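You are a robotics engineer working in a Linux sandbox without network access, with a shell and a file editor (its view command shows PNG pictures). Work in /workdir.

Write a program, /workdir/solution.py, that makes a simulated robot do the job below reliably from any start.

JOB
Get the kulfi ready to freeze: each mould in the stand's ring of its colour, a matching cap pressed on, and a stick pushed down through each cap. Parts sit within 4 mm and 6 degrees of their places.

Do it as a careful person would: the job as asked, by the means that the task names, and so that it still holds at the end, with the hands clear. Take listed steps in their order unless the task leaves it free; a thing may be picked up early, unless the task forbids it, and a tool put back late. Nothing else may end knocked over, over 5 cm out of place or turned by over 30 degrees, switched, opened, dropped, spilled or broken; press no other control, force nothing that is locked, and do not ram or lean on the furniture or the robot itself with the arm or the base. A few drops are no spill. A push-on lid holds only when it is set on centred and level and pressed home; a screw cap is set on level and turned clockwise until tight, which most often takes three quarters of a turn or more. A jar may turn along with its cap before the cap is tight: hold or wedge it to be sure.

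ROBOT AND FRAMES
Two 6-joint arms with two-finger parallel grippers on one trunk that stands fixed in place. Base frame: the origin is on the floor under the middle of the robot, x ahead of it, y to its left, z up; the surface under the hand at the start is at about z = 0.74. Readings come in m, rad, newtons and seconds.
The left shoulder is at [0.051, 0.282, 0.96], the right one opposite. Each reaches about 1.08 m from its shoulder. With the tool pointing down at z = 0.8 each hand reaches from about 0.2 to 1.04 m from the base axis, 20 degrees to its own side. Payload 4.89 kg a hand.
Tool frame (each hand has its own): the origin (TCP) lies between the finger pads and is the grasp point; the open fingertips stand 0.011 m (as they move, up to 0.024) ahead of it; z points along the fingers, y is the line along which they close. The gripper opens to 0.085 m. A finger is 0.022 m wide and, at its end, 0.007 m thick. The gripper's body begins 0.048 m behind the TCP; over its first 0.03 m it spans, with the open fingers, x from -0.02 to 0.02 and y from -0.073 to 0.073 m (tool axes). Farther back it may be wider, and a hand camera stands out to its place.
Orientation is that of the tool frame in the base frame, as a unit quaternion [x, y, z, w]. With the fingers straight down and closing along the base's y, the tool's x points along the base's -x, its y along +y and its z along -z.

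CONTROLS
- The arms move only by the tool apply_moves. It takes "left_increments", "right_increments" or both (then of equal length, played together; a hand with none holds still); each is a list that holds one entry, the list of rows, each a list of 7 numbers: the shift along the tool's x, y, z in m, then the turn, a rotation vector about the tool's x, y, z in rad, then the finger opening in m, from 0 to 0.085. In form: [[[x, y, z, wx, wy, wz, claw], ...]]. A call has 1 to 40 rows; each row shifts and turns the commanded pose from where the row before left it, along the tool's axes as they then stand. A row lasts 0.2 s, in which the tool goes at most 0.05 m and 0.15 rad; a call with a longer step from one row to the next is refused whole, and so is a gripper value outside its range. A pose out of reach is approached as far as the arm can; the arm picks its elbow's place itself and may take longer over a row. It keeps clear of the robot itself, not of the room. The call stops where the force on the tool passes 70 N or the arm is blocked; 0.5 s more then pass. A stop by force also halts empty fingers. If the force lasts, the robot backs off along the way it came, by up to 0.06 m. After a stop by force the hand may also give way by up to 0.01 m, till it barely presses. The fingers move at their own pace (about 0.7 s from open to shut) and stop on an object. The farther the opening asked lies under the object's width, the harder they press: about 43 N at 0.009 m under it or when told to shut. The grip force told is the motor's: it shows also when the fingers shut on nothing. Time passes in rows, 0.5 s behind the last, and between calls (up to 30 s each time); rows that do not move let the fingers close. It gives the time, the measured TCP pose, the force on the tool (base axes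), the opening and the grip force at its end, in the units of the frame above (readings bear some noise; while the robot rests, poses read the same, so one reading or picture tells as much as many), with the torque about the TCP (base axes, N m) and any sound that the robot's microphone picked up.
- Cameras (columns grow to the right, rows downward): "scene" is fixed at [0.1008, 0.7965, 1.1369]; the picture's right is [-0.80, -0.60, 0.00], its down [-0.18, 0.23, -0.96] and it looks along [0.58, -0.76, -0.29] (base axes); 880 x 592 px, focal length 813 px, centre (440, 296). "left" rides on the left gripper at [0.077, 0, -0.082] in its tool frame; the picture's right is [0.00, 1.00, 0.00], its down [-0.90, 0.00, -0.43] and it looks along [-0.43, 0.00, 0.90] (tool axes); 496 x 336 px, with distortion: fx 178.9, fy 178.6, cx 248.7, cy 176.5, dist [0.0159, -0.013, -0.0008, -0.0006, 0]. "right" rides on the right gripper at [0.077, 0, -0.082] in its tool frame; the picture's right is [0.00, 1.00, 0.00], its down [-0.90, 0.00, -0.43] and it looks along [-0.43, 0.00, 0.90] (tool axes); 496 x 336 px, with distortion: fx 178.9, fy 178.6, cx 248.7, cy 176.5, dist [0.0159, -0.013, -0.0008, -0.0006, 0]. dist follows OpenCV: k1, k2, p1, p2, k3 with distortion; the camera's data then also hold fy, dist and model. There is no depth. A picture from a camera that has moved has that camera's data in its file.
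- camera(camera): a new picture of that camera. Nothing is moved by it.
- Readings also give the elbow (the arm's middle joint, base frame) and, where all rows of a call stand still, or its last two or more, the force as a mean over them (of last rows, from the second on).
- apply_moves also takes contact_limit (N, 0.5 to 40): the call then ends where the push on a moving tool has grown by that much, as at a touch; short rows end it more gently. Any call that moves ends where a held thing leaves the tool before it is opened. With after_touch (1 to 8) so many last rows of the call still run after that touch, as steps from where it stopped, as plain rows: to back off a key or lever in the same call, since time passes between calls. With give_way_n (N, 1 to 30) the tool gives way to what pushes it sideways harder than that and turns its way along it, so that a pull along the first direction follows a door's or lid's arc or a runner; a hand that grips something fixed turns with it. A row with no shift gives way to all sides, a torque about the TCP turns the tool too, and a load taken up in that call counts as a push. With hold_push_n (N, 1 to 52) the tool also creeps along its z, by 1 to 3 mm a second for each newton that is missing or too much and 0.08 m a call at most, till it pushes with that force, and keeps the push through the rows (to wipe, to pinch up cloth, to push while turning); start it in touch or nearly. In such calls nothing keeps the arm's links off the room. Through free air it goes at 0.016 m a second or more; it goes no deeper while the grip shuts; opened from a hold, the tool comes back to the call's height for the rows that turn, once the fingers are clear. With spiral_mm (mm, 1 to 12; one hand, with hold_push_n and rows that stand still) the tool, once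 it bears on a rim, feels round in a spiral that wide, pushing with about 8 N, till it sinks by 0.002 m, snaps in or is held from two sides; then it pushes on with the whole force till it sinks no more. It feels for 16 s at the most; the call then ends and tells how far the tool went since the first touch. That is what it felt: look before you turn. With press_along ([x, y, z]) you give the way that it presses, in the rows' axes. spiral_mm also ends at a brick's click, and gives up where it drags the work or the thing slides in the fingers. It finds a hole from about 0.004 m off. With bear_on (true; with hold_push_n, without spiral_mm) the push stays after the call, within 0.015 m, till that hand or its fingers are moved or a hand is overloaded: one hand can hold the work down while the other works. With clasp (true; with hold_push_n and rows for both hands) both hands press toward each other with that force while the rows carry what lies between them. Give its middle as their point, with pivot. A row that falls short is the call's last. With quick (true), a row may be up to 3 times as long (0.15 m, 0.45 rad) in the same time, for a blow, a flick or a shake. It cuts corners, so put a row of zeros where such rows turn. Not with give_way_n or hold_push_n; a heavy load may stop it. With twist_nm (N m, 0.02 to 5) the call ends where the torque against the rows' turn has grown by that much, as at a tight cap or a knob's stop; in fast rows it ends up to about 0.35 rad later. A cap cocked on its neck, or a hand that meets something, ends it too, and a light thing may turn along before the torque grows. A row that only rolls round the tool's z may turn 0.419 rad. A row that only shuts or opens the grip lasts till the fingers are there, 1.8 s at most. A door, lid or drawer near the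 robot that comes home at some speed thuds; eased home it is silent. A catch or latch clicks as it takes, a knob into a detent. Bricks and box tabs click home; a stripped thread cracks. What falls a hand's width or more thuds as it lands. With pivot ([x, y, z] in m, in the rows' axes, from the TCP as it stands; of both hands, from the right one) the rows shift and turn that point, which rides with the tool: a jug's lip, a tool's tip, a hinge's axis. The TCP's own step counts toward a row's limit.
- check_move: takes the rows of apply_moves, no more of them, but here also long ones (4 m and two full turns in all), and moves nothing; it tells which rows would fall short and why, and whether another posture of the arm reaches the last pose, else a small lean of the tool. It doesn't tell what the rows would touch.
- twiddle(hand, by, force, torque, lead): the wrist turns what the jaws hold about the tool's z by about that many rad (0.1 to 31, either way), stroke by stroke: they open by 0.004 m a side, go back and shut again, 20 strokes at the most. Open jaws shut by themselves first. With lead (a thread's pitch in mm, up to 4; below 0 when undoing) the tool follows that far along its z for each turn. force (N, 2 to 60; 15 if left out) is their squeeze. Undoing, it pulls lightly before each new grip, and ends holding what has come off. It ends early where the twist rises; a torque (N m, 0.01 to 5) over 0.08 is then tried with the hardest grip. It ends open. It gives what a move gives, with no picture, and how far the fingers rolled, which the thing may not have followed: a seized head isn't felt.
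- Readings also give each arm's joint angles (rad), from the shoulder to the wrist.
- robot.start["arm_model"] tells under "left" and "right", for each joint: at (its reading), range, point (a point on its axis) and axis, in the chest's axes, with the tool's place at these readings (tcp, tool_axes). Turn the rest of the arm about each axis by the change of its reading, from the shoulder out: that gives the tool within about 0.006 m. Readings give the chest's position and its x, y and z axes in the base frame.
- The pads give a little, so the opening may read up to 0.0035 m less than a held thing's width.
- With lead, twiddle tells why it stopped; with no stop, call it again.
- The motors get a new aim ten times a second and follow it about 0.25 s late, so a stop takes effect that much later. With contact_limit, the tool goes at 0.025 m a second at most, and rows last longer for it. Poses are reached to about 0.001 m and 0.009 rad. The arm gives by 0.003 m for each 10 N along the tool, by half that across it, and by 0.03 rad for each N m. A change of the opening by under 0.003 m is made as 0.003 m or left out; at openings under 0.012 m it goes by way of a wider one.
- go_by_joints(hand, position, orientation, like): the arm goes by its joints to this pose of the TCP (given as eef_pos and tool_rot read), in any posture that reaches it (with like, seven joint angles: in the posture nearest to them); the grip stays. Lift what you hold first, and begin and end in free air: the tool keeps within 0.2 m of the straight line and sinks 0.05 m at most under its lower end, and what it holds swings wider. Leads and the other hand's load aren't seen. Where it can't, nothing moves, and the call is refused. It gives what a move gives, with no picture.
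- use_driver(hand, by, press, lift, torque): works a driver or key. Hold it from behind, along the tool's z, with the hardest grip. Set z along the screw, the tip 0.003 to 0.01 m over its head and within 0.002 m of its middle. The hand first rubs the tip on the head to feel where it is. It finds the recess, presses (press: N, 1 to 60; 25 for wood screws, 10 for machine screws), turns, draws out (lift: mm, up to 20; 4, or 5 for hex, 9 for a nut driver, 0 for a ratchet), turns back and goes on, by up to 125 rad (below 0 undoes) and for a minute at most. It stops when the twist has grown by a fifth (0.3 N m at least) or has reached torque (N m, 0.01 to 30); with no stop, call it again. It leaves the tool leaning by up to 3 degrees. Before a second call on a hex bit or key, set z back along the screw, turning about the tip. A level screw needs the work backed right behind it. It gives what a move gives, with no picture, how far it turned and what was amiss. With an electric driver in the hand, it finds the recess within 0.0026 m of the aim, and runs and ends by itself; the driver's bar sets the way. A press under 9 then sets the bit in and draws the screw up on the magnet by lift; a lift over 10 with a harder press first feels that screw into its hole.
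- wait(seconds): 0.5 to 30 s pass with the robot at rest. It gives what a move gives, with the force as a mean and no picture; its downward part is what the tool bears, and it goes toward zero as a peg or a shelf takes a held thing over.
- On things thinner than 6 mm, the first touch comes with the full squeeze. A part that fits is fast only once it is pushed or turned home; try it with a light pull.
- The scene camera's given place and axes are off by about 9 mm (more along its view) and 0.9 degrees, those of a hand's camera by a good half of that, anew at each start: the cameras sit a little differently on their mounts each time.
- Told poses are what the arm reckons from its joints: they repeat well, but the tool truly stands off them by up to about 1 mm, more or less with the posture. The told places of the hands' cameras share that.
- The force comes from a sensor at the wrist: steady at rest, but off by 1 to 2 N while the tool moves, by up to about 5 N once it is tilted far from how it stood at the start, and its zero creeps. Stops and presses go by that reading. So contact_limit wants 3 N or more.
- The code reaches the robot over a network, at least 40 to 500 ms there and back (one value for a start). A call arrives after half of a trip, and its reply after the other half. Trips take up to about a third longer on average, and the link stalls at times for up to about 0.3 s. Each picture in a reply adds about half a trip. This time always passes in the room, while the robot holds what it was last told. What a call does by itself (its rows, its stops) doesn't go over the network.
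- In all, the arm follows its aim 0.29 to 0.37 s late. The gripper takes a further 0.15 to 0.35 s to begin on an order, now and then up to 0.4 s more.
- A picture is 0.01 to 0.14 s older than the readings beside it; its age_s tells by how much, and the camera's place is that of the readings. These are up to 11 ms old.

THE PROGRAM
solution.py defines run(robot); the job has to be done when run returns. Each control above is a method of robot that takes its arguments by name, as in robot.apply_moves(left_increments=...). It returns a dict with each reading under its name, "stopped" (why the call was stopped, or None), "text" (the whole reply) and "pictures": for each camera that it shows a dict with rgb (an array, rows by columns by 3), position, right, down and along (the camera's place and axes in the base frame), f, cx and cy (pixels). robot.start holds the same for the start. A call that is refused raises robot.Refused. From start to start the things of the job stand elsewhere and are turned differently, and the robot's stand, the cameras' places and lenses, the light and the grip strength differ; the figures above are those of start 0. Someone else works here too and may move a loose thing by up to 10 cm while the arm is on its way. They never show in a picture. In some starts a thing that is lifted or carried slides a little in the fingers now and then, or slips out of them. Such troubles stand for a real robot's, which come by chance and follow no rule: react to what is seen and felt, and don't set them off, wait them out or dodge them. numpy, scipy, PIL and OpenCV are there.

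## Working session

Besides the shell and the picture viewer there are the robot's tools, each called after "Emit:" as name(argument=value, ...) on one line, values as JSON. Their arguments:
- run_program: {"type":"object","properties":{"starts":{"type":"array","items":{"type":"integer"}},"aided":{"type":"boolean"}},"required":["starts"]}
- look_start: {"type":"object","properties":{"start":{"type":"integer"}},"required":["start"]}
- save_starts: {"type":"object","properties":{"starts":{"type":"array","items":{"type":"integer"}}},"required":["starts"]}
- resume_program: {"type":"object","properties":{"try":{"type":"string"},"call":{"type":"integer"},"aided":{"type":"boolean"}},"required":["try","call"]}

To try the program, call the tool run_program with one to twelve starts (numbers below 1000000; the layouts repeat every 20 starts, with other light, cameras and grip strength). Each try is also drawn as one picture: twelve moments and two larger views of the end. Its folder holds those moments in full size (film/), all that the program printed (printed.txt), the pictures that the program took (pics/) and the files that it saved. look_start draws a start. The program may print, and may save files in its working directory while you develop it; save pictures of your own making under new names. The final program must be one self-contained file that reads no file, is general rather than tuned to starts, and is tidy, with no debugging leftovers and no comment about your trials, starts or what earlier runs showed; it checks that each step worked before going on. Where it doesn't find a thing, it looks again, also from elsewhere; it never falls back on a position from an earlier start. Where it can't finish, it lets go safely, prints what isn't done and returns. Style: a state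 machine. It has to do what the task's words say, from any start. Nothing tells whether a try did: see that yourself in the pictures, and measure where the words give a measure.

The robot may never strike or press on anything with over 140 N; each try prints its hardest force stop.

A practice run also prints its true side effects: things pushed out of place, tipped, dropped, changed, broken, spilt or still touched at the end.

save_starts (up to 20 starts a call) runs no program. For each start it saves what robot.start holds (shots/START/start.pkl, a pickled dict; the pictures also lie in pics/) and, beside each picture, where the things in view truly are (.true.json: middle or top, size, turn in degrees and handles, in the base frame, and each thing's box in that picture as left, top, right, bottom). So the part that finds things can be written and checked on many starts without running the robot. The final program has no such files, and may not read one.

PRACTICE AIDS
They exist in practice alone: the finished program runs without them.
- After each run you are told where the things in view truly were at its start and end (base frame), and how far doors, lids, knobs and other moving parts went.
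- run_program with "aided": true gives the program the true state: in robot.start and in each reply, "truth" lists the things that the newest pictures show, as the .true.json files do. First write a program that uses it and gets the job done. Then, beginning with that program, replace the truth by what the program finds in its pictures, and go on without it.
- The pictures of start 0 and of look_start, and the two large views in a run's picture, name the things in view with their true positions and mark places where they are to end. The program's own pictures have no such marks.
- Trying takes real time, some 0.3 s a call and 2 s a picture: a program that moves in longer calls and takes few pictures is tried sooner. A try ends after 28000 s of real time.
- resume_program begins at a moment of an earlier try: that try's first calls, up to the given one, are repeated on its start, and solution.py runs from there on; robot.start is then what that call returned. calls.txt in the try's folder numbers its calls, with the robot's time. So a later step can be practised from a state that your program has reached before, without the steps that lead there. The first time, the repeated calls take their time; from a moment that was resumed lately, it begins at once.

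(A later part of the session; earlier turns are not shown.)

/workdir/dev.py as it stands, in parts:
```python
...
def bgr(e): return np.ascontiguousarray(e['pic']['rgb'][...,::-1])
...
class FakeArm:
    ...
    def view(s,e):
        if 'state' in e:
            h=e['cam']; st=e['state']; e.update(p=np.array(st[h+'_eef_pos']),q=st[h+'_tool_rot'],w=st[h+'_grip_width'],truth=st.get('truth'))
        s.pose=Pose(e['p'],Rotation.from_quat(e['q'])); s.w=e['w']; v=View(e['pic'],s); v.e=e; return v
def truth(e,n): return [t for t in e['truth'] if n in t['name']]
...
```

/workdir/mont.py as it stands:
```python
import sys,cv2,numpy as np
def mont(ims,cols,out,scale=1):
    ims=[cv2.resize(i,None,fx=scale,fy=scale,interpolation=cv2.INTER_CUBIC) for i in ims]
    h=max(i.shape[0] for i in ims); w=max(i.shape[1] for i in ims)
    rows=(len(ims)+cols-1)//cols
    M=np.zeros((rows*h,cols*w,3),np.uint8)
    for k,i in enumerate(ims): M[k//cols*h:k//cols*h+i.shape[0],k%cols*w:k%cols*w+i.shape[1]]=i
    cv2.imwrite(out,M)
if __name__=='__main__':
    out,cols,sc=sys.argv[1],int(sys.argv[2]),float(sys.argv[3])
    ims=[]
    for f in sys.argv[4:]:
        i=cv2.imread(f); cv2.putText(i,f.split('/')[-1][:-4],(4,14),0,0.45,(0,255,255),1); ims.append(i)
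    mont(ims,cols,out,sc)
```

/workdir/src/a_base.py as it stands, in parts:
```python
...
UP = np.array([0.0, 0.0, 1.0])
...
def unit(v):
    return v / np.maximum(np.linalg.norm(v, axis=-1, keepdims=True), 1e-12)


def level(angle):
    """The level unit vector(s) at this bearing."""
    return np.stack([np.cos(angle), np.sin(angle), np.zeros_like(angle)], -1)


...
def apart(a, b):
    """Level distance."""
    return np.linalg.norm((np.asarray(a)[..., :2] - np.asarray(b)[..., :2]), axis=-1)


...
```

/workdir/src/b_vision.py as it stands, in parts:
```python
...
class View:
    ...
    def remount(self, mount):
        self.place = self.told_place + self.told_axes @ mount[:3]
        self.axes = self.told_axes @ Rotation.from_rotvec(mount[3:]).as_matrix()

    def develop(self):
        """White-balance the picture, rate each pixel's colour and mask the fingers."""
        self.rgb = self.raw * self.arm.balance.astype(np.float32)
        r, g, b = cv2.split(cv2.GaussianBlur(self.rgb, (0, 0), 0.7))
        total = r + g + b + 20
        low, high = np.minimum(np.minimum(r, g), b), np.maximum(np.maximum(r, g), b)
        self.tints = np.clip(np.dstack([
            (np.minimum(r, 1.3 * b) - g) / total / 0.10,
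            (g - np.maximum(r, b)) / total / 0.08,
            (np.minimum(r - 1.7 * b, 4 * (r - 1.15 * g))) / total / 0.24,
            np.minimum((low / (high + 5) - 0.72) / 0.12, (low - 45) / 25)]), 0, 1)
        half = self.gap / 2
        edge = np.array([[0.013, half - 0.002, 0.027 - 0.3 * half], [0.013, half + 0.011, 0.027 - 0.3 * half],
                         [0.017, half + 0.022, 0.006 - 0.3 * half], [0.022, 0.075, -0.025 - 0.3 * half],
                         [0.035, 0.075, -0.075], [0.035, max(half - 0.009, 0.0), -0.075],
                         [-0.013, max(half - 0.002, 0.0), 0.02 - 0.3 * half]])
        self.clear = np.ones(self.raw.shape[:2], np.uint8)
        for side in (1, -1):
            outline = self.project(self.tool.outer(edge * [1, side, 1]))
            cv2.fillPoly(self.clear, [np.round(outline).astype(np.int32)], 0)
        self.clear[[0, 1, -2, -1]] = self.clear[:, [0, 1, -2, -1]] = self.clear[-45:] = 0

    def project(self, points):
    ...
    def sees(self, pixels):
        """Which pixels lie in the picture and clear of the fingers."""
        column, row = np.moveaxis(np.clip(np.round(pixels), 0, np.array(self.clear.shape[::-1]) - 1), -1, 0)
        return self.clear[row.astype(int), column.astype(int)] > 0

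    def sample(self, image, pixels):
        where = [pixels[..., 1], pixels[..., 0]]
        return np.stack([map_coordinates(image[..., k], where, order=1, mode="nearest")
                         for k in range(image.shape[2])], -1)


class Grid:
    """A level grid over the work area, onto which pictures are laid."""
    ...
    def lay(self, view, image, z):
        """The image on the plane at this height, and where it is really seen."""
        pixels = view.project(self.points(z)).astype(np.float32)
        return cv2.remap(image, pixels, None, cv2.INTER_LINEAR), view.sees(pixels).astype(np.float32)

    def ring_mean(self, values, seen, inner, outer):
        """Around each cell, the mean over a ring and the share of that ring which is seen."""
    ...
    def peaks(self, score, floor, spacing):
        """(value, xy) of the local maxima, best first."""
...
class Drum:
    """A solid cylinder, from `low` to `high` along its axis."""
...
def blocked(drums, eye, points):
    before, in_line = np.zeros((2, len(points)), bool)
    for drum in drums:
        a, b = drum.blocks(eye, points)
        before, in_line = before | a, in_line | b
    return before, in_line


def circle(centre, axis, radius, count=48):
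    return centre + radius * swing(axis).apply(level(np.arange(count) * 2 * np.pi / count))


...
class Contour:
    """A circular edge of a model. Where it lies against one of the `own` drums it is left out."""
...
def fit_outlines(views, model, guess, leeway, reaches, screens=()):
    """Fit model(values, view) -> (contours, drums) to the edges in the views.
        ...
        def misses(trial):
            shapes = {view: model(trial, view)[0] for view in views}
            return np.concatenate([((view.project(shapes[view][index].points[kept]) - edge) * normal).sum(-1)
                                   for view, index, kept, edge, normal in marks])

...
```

View /workdir/pics/a.png

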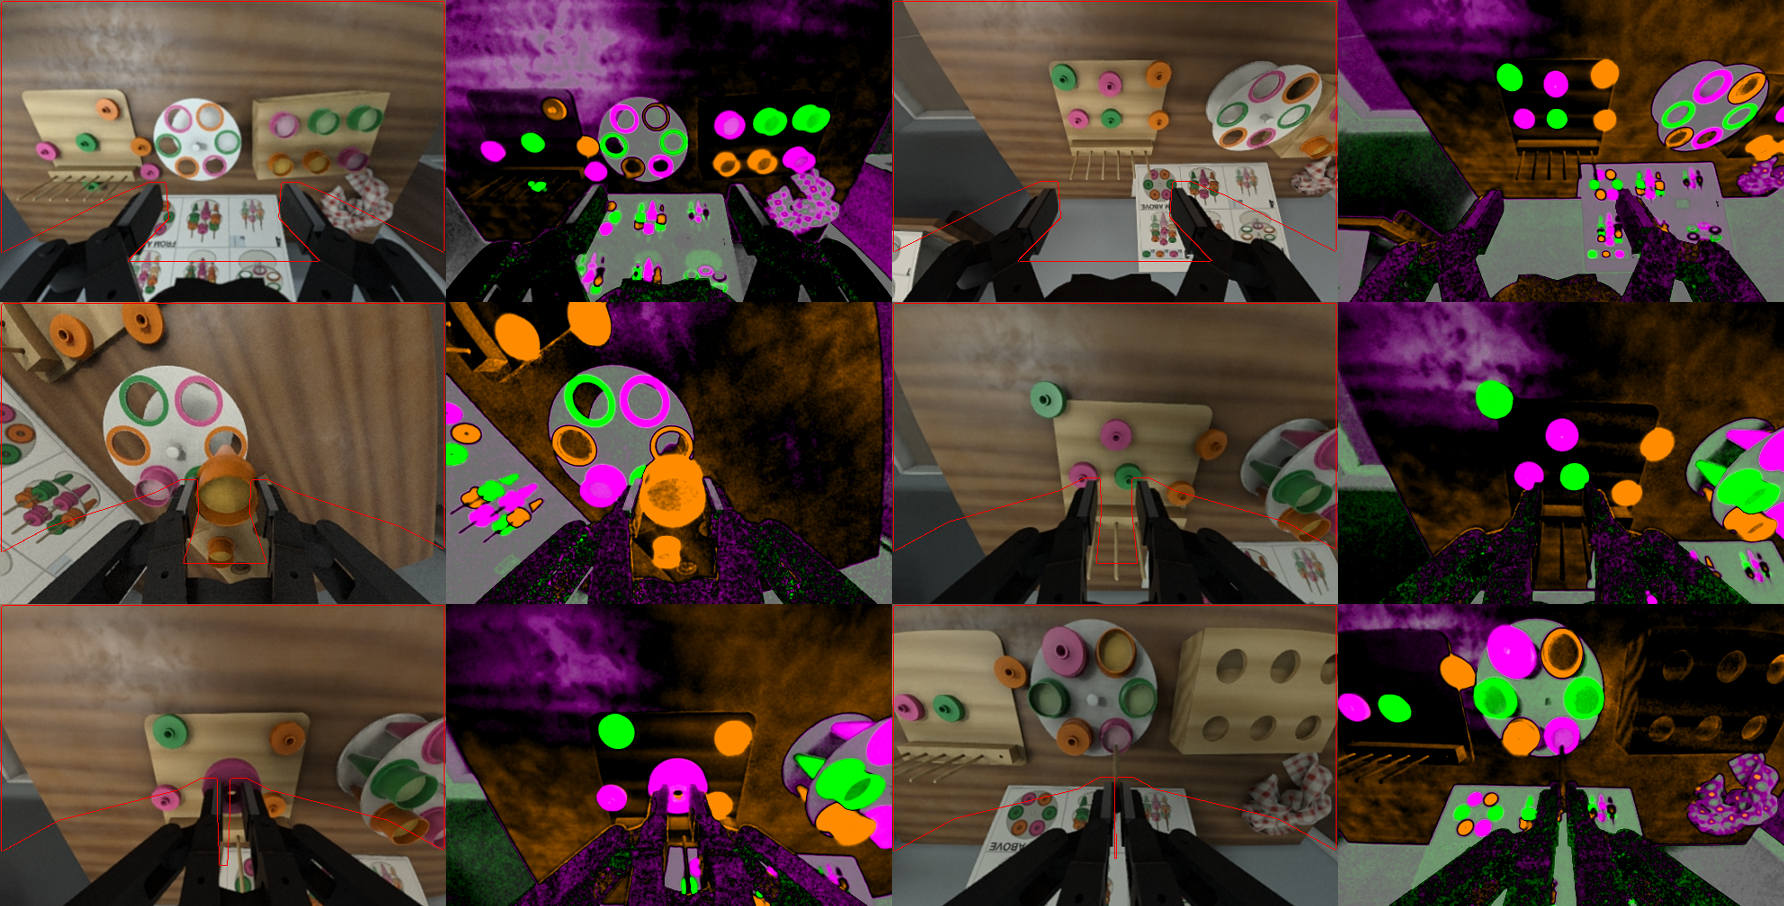

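```bash
cd /workdir/src && cat > b_xparts.py <<'E'


# ------------------------------------------------------------------ the stand

TABLE_HEIGHT = 0.74
PLATE_RISE, PLATE_RADIUS, RING_PITCH, RING_RADIUS, HOLE_RADIUS = 0.078, 0.090, 0.062, 0.0272, 0.0205
MOULD_RADIUS, MOULD_LENGTH, RIM_RISE = 0.022, 0.098, 0.026
FLANGE_RADIUS, FLANGE_TOP, FLANGE_FOOT = 0.0245, -0.022, -0.025
CAP_RADIUS, CAP_SKIRT, CAP_SEAT = 0.0245, 0.0125, 0.0025
BOSS_RADIUS, BORE_RADIUS, BOSS_HEIGHT = 0.007, 0.0055, 0.0075
STICK_RADIUS, STICK_LENGTH, STICK_PROUD = 0.003, 0.125, 0.047
EMPTY, FILLED, CAPPED, FINISHED = range(4)


def mould_shape(rim, axis, colour):
    """A mould's outline, placed by the middle of its rim."""
    drums = (Drum(rim, axis, MOULD_RADIUS, FLANGE_TOP, 0), Drum(rim, axis, FLANGE_RADIUS, FLANGE_FOOT, FLANGE_TOP))
    edges = ((0, MOULD_RADIUS), (FLANGE_TOP, FLANGE_RADIUS), (FLANGE_FOOT, FLANGE_RADIUS))
    return [Contour(circle(rim + h * axis, axis, r), colour, drums) for h, r in edges], drums


def cap_shape(top, axis, colour):
    """A cap's outline and bore, placed by the middle of its top face."""
    drums = (Drum(top, axis, CAP_RADIUS, -CAP_SKIRT, 0), Drum(top, axis, BOSS_RADIUS, 0, BOSS_HEIGHT))
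    contours = [Contour(circle(top + h * axis, axis, CAP_RADIUS), colour, drums) for h in (0, -CAP_SKIRT)]
    return contours + [Contour(circle(top + BOSS_HEIGHT * axis, axis, BORE_RADIUS, 24))], drums


@dataclass
class Stand:
    """The plate's middle, the bearing of the first ring, and how far each ring has got."""
    centre: np.ndarray
    angle: float
    stages: list = field(default_factory=lambda: [EMPTY] * 6)

    @property
    def table(self):
        return self.centre[2] - PLATE_RISE

    def rings(self):
        return self.centre + RING_PITCH * level(self.angle + np.arange(6) * np.pi / 3)

    def moved(self, values):
        return Stand(np.array(values[:3]), float(values[3]), self.stages)

    def load(self, k):
        """The drums that stand in ring k."""
        rim = self.rings()[k] + RIM_RISE * UP
        boss = CAP_SEAT + BOSS_HEIGHT
        return [Drum(rim, UP, MOULD_RADIUS, -RIM_RISE, 0), Drum(rim, UP, CAP_RADIUS, CAP_SEAT - CAP_SKIRT, CAP_SEAT),
                Drum(rim, UP, STICK_RADIUS + 0.001, 0, boss + STICK_PROUD)][:self.stages[k]]

    def shape(self):
        plate = Drum(self.centre, UP, PLATE_RADIUS, -0.004, 0)
        contours, drums = [Contour(circle(self.centre, UP, PLATE_RADIUS, 72), None, (plate,))], []
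        for k, ring in enumerate(self.rings()):
            drums += self.load(k)
            contours.append(Contour(circle(ring, UP, RING_RADIUS), k % 3))
            if self.stages[k] != EMPTY:
                top, own = self.load(k)[min(self.stages[k], CAPPED) - 1], Drum(ring, UP, RING_RADIUS, -0.002, 0.001)
                contours.append(Contour(circle(top.origin + top.high * UP, UP, top.radius), k % 3, (own, *self.load(k))))
        return contours, drums


def fit_stand(view, stand, height_leeway, reaches, screens=()):
    fit = fit_outlines([view], lambda values, _: stand.moved(values).shape(), [*stand.centre, stand.angle],
                       np.array([0.01, 0.01, height_leeway, 0.1]), reaches, screens)
    return stand.moved(fit.values), fit


def find_stand(view, stand, height_leeway=0.0002, screens=()):
    """The stand as this view shows it, wherever it is, or None."""
    grid = Grid()
    low, seen = grid.lay(view, view.tints, stand.centre[2])
    rings = grid.ring_mean(low, seen, HOLE_RADIUS - 0.002, RING_RADIUS + 0.002)[0]
    loads = grid.ring_mean(*grid.lay(view, view.tints, stand.centre[2] + 0.02), 0, MOULD_RADIUS)[0]
    white = grid.ring_mean(low, seen, 0, 0.032)[0][..., 3]
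    angles = stand.angle + np.radians(np.arange(-90, 90, 6))
    scores = np.zeros((len(angles), *white.shape), np.float32)
    for score, angle in zip(scores, angles):
        for k, stage in enumerate(stand.stages):
            shift = np.round(RING_PITCH * level(angle + k * np.pi / 3)[:2] / grid.pitch).astype(int)
            response = np.minimum((rings if stage == EMPTY else loads)[..., k % 3], 0.7)
            score += np.roll(response, -shift, (0, 1)) * (0.4 + 0.6 * white) / 4.2
    for _, xy in grid.peaks(scores.max(0), 0.25, 0.03)[:3]:
        angle = angles[scores[:, apart(grid.xy, xy) == 0].argmax()]
        found, fit = fit_stand(view, stand.moved([*xy, stand.centre[2], angle]), height_leeway, (6, 4, 3, 2), screens)
        if fit.support > 0.6 and fit.count > 120:
            return found
    return None


def solve_mount(arm, views, stand):
    """Measure how the camera sits on the hand from views of the stand; the stand, or None."""
    sights = [(view, find_stand(view, stand, 0.01)) for view in views]
    sights = [(view, view.project(seen.rings()), seen) for view, seen in sights if seen]
    if len(sights) < len(views) - 1:
        return None
    leeway = np.array([0.006, 0.006, 0.012, 0.012, 0.012, 0.012, 0.05, 0.05, 0.0003, 0.3])
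    guess = np.array([*np.zeros(6), *sights[-1][2].centre[:2], stand.centre[2], sights[-1][2].angle])

    def model(values, view):
        view.remount(values[:6])
        return stand.moved(values[6:])

    def misses(values):
        gaps = [view.project(model(values, view).rings()) - pixels for view, pixels, _ in sights]
        return np.concatenate([*np.reshape(gaps, (len(gaps), -1)), 0.3 * (values - guess) / leeway])

    rough = least_squares(misses, guess, x_scale=leeway)
    if abs(rough.fun).max() > 2.5:
        return None
    fit = fit_outlines(views, lambda values, view: model(values, view).shape(), rough.x, leeway, (2, 1.5))
    if fit.support < 0.7:
        return None
    arm.mount = fit.values[:6]
    return stand.moved(fit.values[6:])
E
cd /workdir; python3 - <<'E'
s=open('src/b_vision.py').read()
s=s.replace("(np.minimum(r, 1.3 * b) - g) / total / 0.10,","np.minimum(0.6 * (r - g), b - g) / total / 0.06,")
s=s.replace("""            shapes = {view: model(trial, view)[0] for view in views}
""","""            shapes = {view: model(trial, view)[0] for view in views}
""")
open('src/b_vision.py','w').write(s)
E
cat > t1.py <<'E'
from dev import *
import time
for s in sys.argv[1:]:
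    L=load(s)
    for h in('left','right'):
        A=FakeArm(); V=[A.view(e) for e in L if e['cam']==h and e['tag']=='cal']
        st=Stand(np.array([0,0,.818]),0.5); t=time.time()
        for e in L:
            if e['cam']==h and e['tag'][:3]=='sur':
                f=find_stand(A.view(e),st,0.01); print('  ',f and (f.centre,round(f.angle,3)),end='')
        print(time.time()-t); t=time.time()
        f=solve_mount(A,V,st); T=truth(V[0].e,'stand')[0]
        print(s,h,A.mount*1000,f and (f.centre,np.degrees(f.angle)-120),T['centre'],T['yaw'],time.time()-t)
        if f:
            for v in V:
                v.remount(A.mount); g,fit=fit_stand(v,f,0.002,(2,1.5)); print('     ',((g.centre-f.centre)*1000).round(2),round(fit.support,2),fit.count)
E
python3 t1.py 105 111 116
```

```text
   (array([0.6826, 0.1455, 0.8172]), 0.584)   (array([0.6811, 0.1451, 0.819 ]), 0.584)   (array([0.6822, 0.1447, 0.8161]), 0.583)   (array([0.6839, 0.1434, 0.8142]), 0.584)0.6677749156951904
105 left [ 1.7162  4.2909  1.8967 -3.2202  0.3795  0.8338] (array([0.6878, 0.1464, 0.8176]), np.float64(-86.60752330038676)) [0.688, 0.146, 0.79] -87.0 1.2821989059448242
      [-0.07 -0.15 -0.14] 0.89 360
      [-0.03  0.22  0.15] 0.91 360
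      [ 0.07 -0.02 -0.21] 0.9 360
      [ 0.03 -0.09 -0.14] 0.89 352
      [0.13 0.   0.05] 0.82 360
      [0.03 0.01 0.1 ] 0.89 360
      [-0.17  0.08  0.53] 0.88 360
   (array([0.6878, 0.1512, 0.8219]), 0.592)   (array([0.6898, 0.1521, 0.8211]), 0.589)   (array([0.6893, 0.1516, 0.8212]), 0.59)   (array([0.687 , 0.1507, 0.8216]), 0.592)0.7040424346923828
105 right [-5.3448 -2.7658  0.3648  3.5901 -3.9237  6.6272] (array([0.6877, 0.146 , 0.8183]), np.float64(-86.6940470245287)) [0.688, 0.146, 0.79] -87.0 1.3384156227111816
      [ 0.   -0.11 -0.14] 0.92 360
      [ 0.03  0.07 -0.08] 0.91 360
      [ 0.02 -0.    0.1 ] 0.92 360
      [-0.14  0.08  0.05] 0.92 345
      [-0.02 -0.09 -0.01] 0.91 360
      [0.12 0.09 0.01] 0.91 360
      [-0.07 -0.11  0.31] 0.89 360
   (array([0.7138, 0.3125, 0.8158]), 0.484)   (array([0.7168, 0.3117, 0.8166]), 0.483)   (array([0.717 , 0.3129, 0.8175]), 0.483)   (array([0.7152, 0.3129, 0.8155]), 0.483)0.7052657604217529
111 left [-5.1501 -1.2437 -2.4403 -3.6923  3.6253 -9.0833] (array([0.7148, 0.3084, 0.818 ]), np.float64(-91.74191727743865)) [0.715, 0.308, 0.79] -92.0 1.4334158897399902
      [ 0.17  0.18 -0.23] 0.91 360
      [ 0.06 -0.07  0.02] 0.91 360
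      [-0.11 -0.05 -0.02] 0.92 360
      [ 0.14  0.09 -0.01] 0.9 349
      [-0.09  0.05 -0.05] 0.88 360
      [-0.06 -0.04 -0.03] 0.91 360
      [-0.05 -0.13  0.35] 0.89 360
   None   (array([0.7155, 0.3051, 0.8139]), 0.503)   (array([0.7176, 0.3053, 0.8128]), 0.502)   None0.7115745544433594
111 right [ 2.1769  1.2505 -5.3286  4.2934 -0.055   8.0031] (array([0.715 , 0.3082, 0.8183]), np.float64(-91.77343928557751)) [0.715, 0.308, 0.79] -92.0 1.4016304016113281
      [ 0.07 -0.01  0.16] 0.92 358
      [ 0.16 -0.03 -0.16] 0.91 360
      [-0.26  0.14 -0.15] 0.92 347
      [-0.05  0.   -0.05] 0.92 338
      [-0.17 -0.04  0.22] 0.91 349
      [ 0.02  0.09 -0.07] 0.92 360
      [ 0.06 -0.09  0.03] 0.89 346
   (array([0.7303, 0.0959, 0.8158]), 0.544)   (array([0.7294, 0.0967, 0.8195]), 0.542)   (array([0.7299, 0.0963, 0.8189]), 0.543)   (array([0.7315, 0.0955, 0.8158]), 0.548)0.6937034130096436
116 left [ 5.4011 -2.847   0.3463 -6.6063 -3.3998 -1.4744] (array([0.7299, 0.1004, 0.8178]), np.float64(-88.92858605886256)) [0.729, 0.1, 0.79] -89.0 1.3762929439544678
      [0.02 0.09 0.01] 0.9 360
      [ 0.11  0.11 -0.18] 0.91 360
      [-0.   -0.05  0.07] 0.9 360
      [-0.12 -0.    0.09] 0.89 350
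      [ 0.02 -0.09 -0.01] 0.88 360
      [ 0.04  0.01 -0.02] 0.9 360
      [-0.23  0.03  0.41] 0.88 360
   (array([0.7384, 0.0952, 0.8147]), 0.539)   (array([0.7351, 0.093 , 0.8213]), 0.541)   (array([0.735 , 0.0937, 0.8222]), 0.537)   (array([0.7384, 0.0954, 0.8181]), 0.535)0.7840175628662109
116 right [ 1.1246 -7.8555 -0.8326 -4.4336 19.6273 -2.5286] (array([0.7296, 0.1007, 0.8189]), np.float64(-88.57362119520796)) [0.729, 0.1, 0.79] -89.0 1.6119890213012695
      [0.01 0.1  0.05] 0.9 360
      [-0.1  -0.04 -0.11] 0.9 360
      [ 0.02 -0.08 -0.02] 0.91 360
      [ 0.21 -0.03  0.06] 0.93 344
      [0.04 0.04 0.06] 0.9 360
      [-0.14  0.04 -0.14] 0.9 360
      [-0.02 -0.13  0.25] 0.89 360
```

```bash
cd /workdir; cat >> dev.py <<'E'
def calibrated(L):
    out={}
    for h in('left','right'):
        A=FakeArm(); V=[A.view(e) for e in L if e['cam']==h and e['tag']=='cal']
        A.stand=solve_mount(A,V,Stand(np.array([0,0,TABLE_HEIGHT+PLATE_RISE]),0.5)); out[h]=A
    return out
def overlay(v,contours,drums=(),c=None,half=45,sc=5):
    px=np.concatenate([v.project(k.points)[~blocked(drums,v.place,k.points)[0]&~blocked(k.own,v.place,k.points)[1]] for k in contours]); c=(px.mean(0) if c is None else v.project(c)).round().astype(int)
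    im=cv2.copyMakeBorder(bgr(v.e),200,200,200,200,0)[c[1]+200-half:c[1]+200+half,c[0]+200-half:c[0]+200+half]
    im=cv2.resize(im,None,fx=sc,fy=sc,interpolation=cv2.INTER_CUBIC)
    for p in px: cv2.circle(im,tuple((((p-c+half+.5)*sc-.5)).round().astype(int)),1,(255,255,0),-1)
    return im
E
cat > t2.py <<'E'
from dev import *
ims=[]
for s in sys.argv[1:]:
    L=load(s); C=calibrated(L)
    for h,A in C.items():
        V=[A.view(e) for e in L if e['cam']==h and e['tag']=='cal']; st=A.stand
        def model(q,v):
            v.remount(q[:6]); c=q[6:9]
            return [Contour(circle(c+q[10]*UP,UP,q[11],72))]+[Contour(circle(c+q[12]*level(q[9]+k*np.pi/3),UP,q[13]),k%3) for k in range(6)],[]
        f=fit_outlines(V,model,[*A.mount,*st.centre,st.angle,0,.09,.062,.0272],np.array([.01]*12+[1e-7,.01]),(2,1.5,1.5))
        print(s,h,'z',f.values[8].round(4),'plate dz,r; pitch, ring',f.values[10:]*1000,round(f.support,2))
    A=C['left']; V=[A.view(e) for e in L if e['tag']=='mould']
    for t in truth(V[0].e,'mould'):
        col=COLOURS.index(t['name'].split()[0])
        def model(q,v):
            rim=q[:3]; d=(Drum(rim,UP,q[3],q[5],0),Drum(rim,UP,q[4],q[5]-.002,q[5]))
            return [Contour(circle(rim,UP,q[3]),col,d),Contour(circle(rim+q[5]*UP,UP,q[4]),col,d),Contour(circle(rim+(q[5]-.002)*UP,UP,q[4]),col,d)],d
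        f=fit_outlines(V,model,[*t['centre'][:2],.844,.022,.0245,-.022],np.array([.005]*6),(3,2,2,1.5))
        print('   mould',t['centre'],f.values*1000,round(f.support,2),f.count)
    ims.append(overlay(V[-1],*model(f.values,0)))
    A=C['right']; V=[A.view(e) for e in L if e['tag']=='cap']
    for t in truth(V[0].e,'cap'):
        col=COLOURS.index(t['name'].split()[0]); c=np.array(t['centre'])
        def model(q,v):
            ax=unit(np.array([q[3],q[4],1])); top=q[:3]; d=(Drum(top,ax,q[5],-q[6],0),Drum(top,ax,.007,0,q[7]))
            return [Contour(circle(top,ax,q[5]),col,d),Contour(circle(top-q[6]*ax,ax,q[5]),col,d),Contour(circle(top+q[7]*ax,ax,q[8],24))],d
        W=sorted(V,key=lambda v:np.linalg.norm(v.project(c)-[248,120]))[:4]
        f=fit_outlines(W,model,[*c+[0,0,.0025],0,0,.0245,.0125,.0075,.0055],np.array([.005]*3+[.3]*2+[.001]*4),(4,3,2,2,1.5,1.5))
        print('   cap',c,t['tilt'],f.values[:3],round(np.degrees(np.arctan(np.hypot(*f.values[3:5]))),1),f.values[5:]*1000,round(f.support,2),f.count)
        ims.append(overlay(W[0],*model(f.values,0),half=30,sc=7))
mont(ims,4,'pics/a.png')
E
python3 t2.py 105 111 116
```

```text
105 left z 0.8173 plate dz,r; pitch, ring [ 0.6768 90.1479 62.     27.0195] 0.91
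105 right z 0.8183 plate dz,r; pitch, ring [ 0.3036 89.9824 62.     27.2432] 0.91
   mould [0.634, 0.465, 0.795] [633.8515 464.9091 843.6594  21.1114  24.2609 -24.6517] 0.84 167
   mould [0.725, 0.396, 0.795] [724.2871 396.2847 844.0475  20.4517  24.3719 -24.6841] 0.75 186
   mould [0.646, 0.315, 0.795] [645.6863 315.1356 843.3575  20.0541  24.5675 -23.9688] 0.75 194
   mould [0.64, 0.39, 0.795] [639.6593 390.0958 843.8004  20.763   24.2946 -23.9458] 0.83 177
   mould [0.73, 0.321, 0.795] [729.9507 322.3545 842.46    21.179   23.5413 -23.5101] 0.63 190
   mould [0.719, 0.471, 0.795] [718.2871 471.1661 845.5125  19.9225  24.4752 -25.5837] 0.7 219
   cap [ 0.837 -0.173  0.755] 13 [ 0.8372 -0.1732  0.7571] 14.3 [23.6969 12.8614  8.0441  4.9849] 0.82 310
   cap [ 0.718 -0.008  0.755] 13 [ 0.7182 -0.0075  0.7571] 13.8 [23.8211 12.4491  8.0756  5.0576] 0.87 311
   cap [ 0.792 -0.001  0.754] 11 [ 0.7919 -0.0009  0.7567] 11.2 [23.7012 12.5771  7.8954  4.8069] 0.84 310
111 left z 0.8179 plate dz,r; pitch, ring [ 0.2808 90.1323 62.     27.1511] 0.9
111 right z 0.8184 plate dz,r; pitch, ring [ 0.0667 90.194  62.     27.1951] 0.91
   mould [0.694, 0.615, 0.795] [694.7538 615.8804 842.793   21.4766  24.4278 -23.889 ] 0.82 175
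   mould [0.783, 0.544, 0.795] [782.6667 543.8425 844.3674  20.9998  24.4242 -25.1774] 0.76 187
   mould [0.701, 0.465, 0.795] [701.0122 465.5238 842.5407  20.8678  24.4796 -23.3799] 0.75 195
   mould [0.698, 0.54, 0.795] [697.7975 540.5078 843.3299  20.8448  24.5555 -23.8381] 0.85 185
   mould [0.786, 0.469, 0.795] [785.948  469.0586 842.587   20.8107  24.2293 -23.8199] 0.7 210
   mould [0.779, 0.619, 0.795] [779.6729 618.9486 845.574   20.1416  24.3755 -25.8441] 0.64 212
   cap [ 0.664 -0.081  0.758] 0 [ 0.6641 -0.0811  0.7599] 1.7 [23.8678 12.0362  8.1409  4.9482] 0.84 313
   cap [0.762 0.125 0.758] 0 [0.7622 0.1249 0.7605] 0.5 [23.7858 12.4041  7.848   5.1275] 0.93 311
   cap [0.677 0.01  0.758] 0 [0.6772 0.0098 0.7603] 0.6 [23.2971 13.1856  7.9533  4.8893] 0.91 315
116 left z 0.8176 plate dz,r; pitch, ring [ 0.5071 90.1748 62.     27.0794] 0.91
116 right z 0.819 plate dz,r; pitch, ring [ 0.3842 90.1406 62.     27.1013] 0.91
   mould [0.701, 0.41, 0.795] [701.0028 410.974  841.9277  21.5015  24.236  -23.2575] 0.79 178
   mould [0.787, 0.336, 0.795] [786.6011 336.3035 845.7225  20.8676  24.3333 -26.4425] 0.81 186
   mould [0.703, 0.26, 0.795] [703.0585 260.1732 842.7227  20.3822  24.3299 -24.0892] 0.8 193
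   mould [0.702, 0.335, 0.795] [701.9966 335.2681 841.5915  21.522   24.2955 -22.4828] 0.85 186
   mould [0.788, 0.261, 0.795] [787.735  261.8799 842.6018  21.1839  23.8733 -23.3799] 0.64 211
   mould [0.786, 0.411, 0.795] [785.7804 411.4071 843.6639  20.1706  24.4722 -23.7512] 0.74 213
   cap [ 0.677 -0.268  0.758] 0 [ 0.6774 -0.2679  0.76  ] 1.6 [23.6853 12.1005  8.4774  4.7726] 0.91 312
   cap [ 0.749 -0.06   0.756] 14 [ 0.75   -0.0586  0.758 ] 14.1 [23.9565 12.2176  7.8338  4.9588] 0.86 308
   cap [ 0.677 -0.19   0.758] 0 [ 0.6774 -0.1899  0.7604] 0.6 [23.3637 12.9362  8.328   4.6478] 0.9 311
```

View /workdir/pics/a.png

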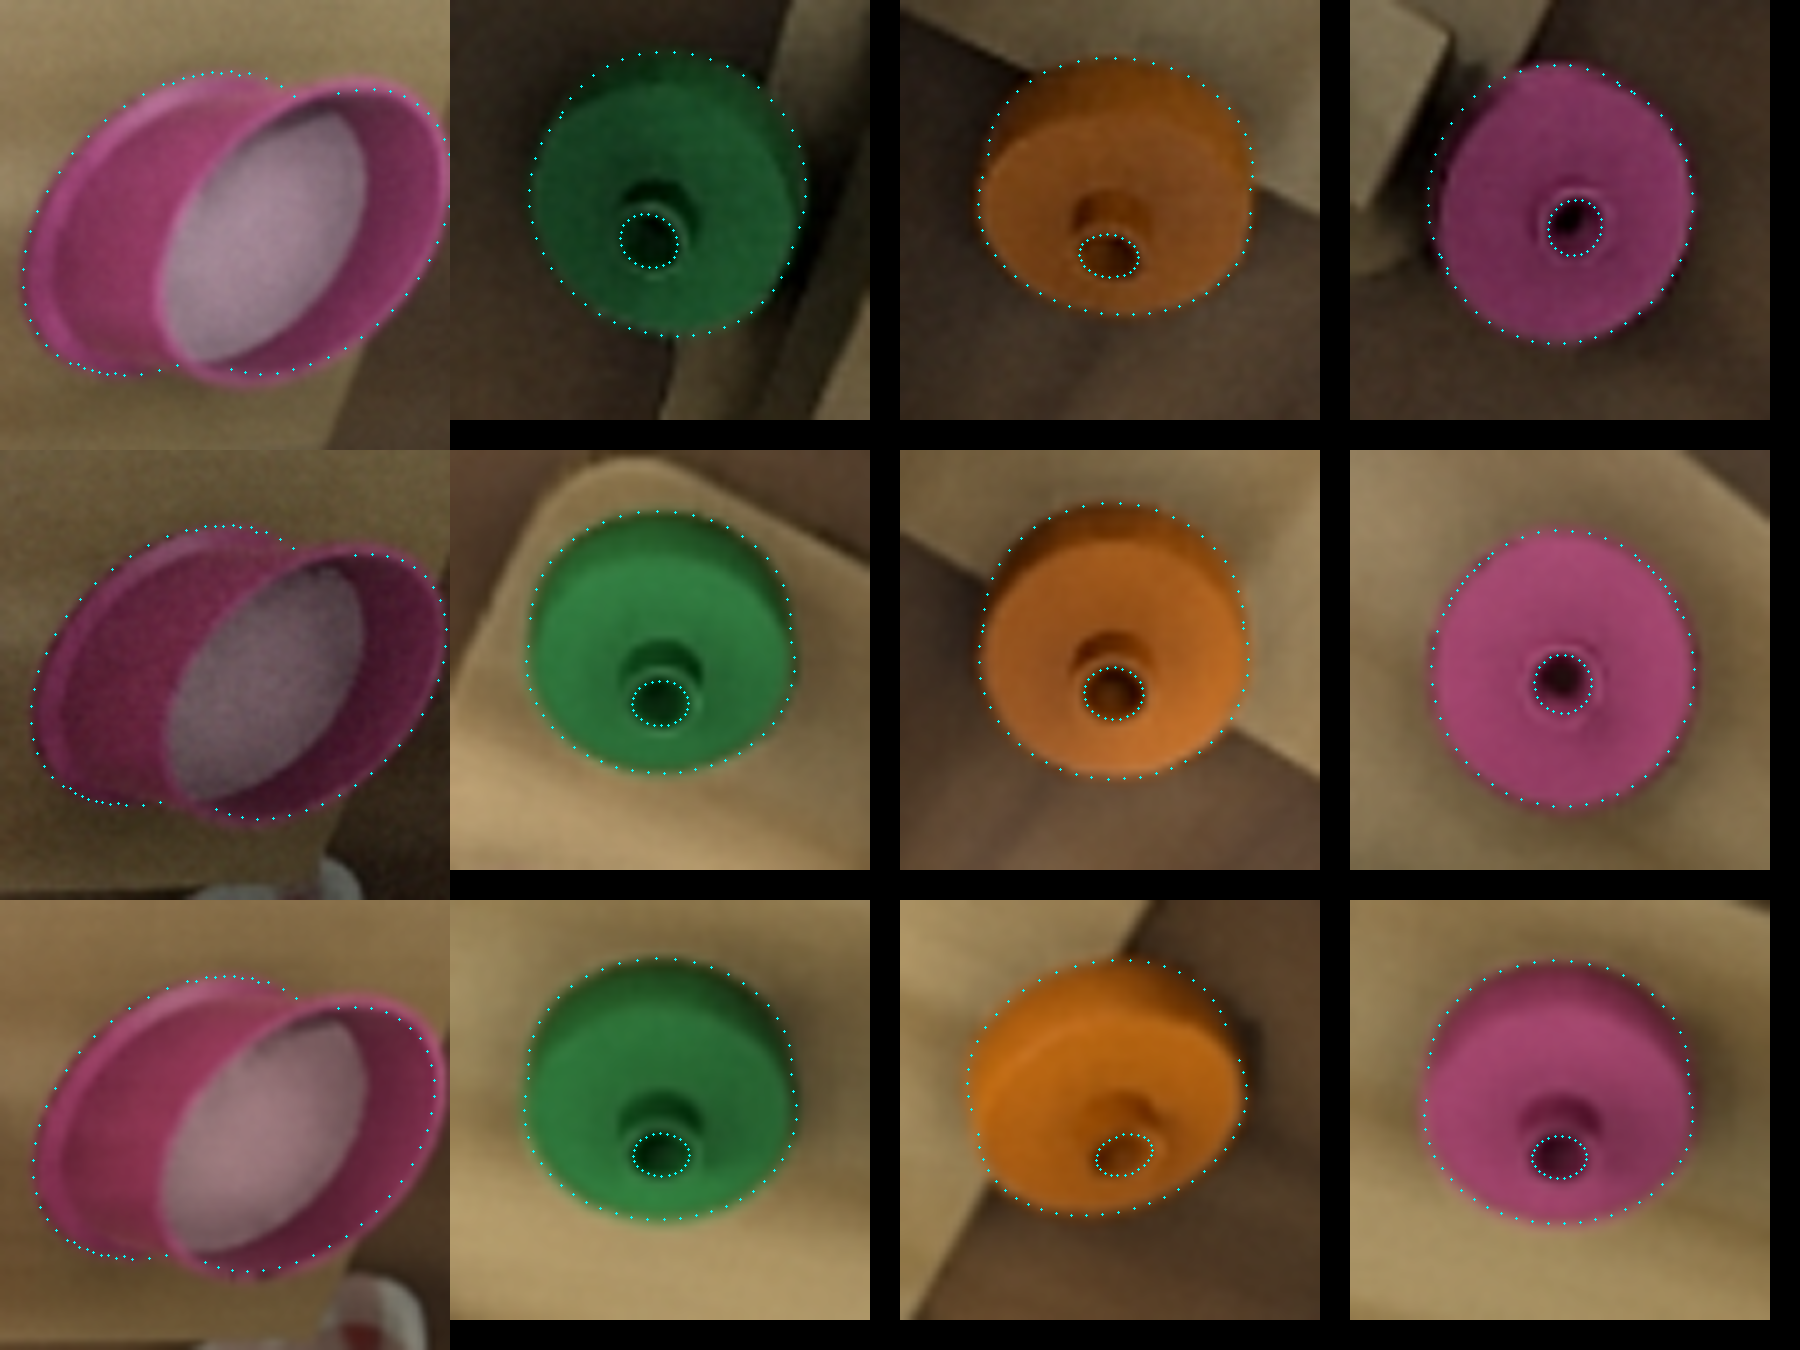

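```bash
cd /workdir; sed -i 's/^FLANGE_RADIUS, FLANGE_TOP, FLANGE_FOOT = .*/FLANGE_RADIUS, FLANGE_TOP, FLANGE_FOOT = 0.0244, -0.024, -0.026/; s/^CAP_RADIUS, CAP_SKIRT, CAP_SEAT = .*/CAP_RADIUS, CAP_SKIRT, CAP_SEAT = 0.0238, 0.0125, 0.0025/; s/^BOSS_RADIUS, BORE_RADIUS, BOSS_HEIGHT = .*/BOSS_RADIUS, BORE_RADIUS, BOSS_HEIGHT = 0.007, 0.005, 0.0078/' src/b_xparts.py
cat > t3.py <<'E'
from dev import *
for s in sys.argv[1:]:
    L=load(s); C=calibrated(L)
    for h,A in C.items():
        st=A.stand; print(s,h)
        for e in [e for e in L if e['cam']==h and e['tag'][:3] in('sur','cap')][:7:2]:
            v=A.view(e)
            def col(P):
                px=v.project(P); ok=v.sees(px)
                return np.median(v.sample(v.rgb,px[ok]),0).round().astype(int) if ok.sum()>3 else None
            oc=[np.array(t['centre']) for t in truth(e,'orange kulfi cap')]
            print('  white',col(circle(st.centre,UP,.025)),'ring',[col(circle(st.rings()[k],UP,.024)) for k in (0,1,2,5)],'cap',[col(circle(c+[0,0,.002],UP,.015)) for c in oc],'median',np.median(v.rgb[:190].reshape(-1,3),0),'mean',v.rgb.mean().round())
E
python3 t3.py 105 111 116 | sed 's/array//g; s/[(),]//g'
```

```text
105 left
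  white [195 210 210] ring [[176 116 150] [ 88 144 108] [195 149 113] [186 133  89]] cap [[159 121  66]] median [104.  89.  70.] mean 79.0
  white [196 211 210] ring [[179 106 147] [ 70 139  91] [197 127  61] [188 129  78]] cap [[191 114  40]] median [117. 101.  76.] mean 95.0
105 right
  white [131 138 136] ring [[124  64  93] [39 87 52] [131  80  31] [120  75  35]] cap [[96 50 11]] median [85. 70. 58.] mean 69.0
  white [121 127 126] ring [[137  72 106] [24 61 33] [105  60  20] [157  99  43]] cap [[161  91  22]] median [96. 78. 57.] mean 78.0
  white None ring [None None None None] cap [[151  86  25]] median [95. 78. 56.] mean 70.0
  white None ring [None None None None] cap [[135  77  25]] median [90. 71. 50.] mean 75.0
111 left
  white [163 170 166] ring [[144  84 111] [ 59 108  71] [157 106  62] [150 102  61]] cap [[164  98  34]] median [88. 73. 55.] mean 68.0
  white [135 140 137] ring [[137  76 103] [39 85 49] [130  76  28] [148  96  50]] cap [[160  92  25]] median [92. 74. 53.] mean 69.0
111 right
  white None ring [[168  92 117] None None [180 115  61]] cap [[162  87  17]] median [93. 75. 59.] mean 69.0
  white [169 169 159] ring [[176  94 123] [ 59 112  63] [151  84  34] [186 116  60]] cap [[197 108  25]] median [107.  84.  62.] mean 81.0
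  white None ring [None None [195 133  79] None] cap [None] median [108.  83.  59.] mean 76.0
  white [197 195 183] ring [None [107 134  92] [186 130  91] None] cap [[198 110  27]] median [103.  77.  52.] mean 73.0
116 left
  white [227 225 212] ring [[199 118 146] [104 148 105] [220 150 103] [212 138  84]] cap [[189 148  87]] median [117.  93.  68.] mean 86.0
  white [199 199 186] ring [[180 102 130] [ 77 130  81] [198 122  60] [189 123  72]] cap [[195 110  35]] median [113.  87.  60.] mean 87.0
116 right
  white [146 148 136] ring [[158  89 111] [ 69 104  69] [144  93  48] [155 105  60]] cap [[158  86  17]] median [104.  82.  63.] mean 84.0
  white [168 170 155] ring [[156  86 108] [ 59 102  61] [132  78  33] [167 108  57]] cap [[170  93  20]] median [99. 76. 51.] mean 77.0
  white [163 164 151] ring [[152  91 107] None None [152  98  49]] cap [[118  61  14]] median [94. 74. 53.] mean 71.0
  white [179 177 164] ring [[160 109 115] [108 121  94] [168 127  87] [175 134 103]] cap [[180 103  33]] median [102.  77.  52.] mean 76.0
```

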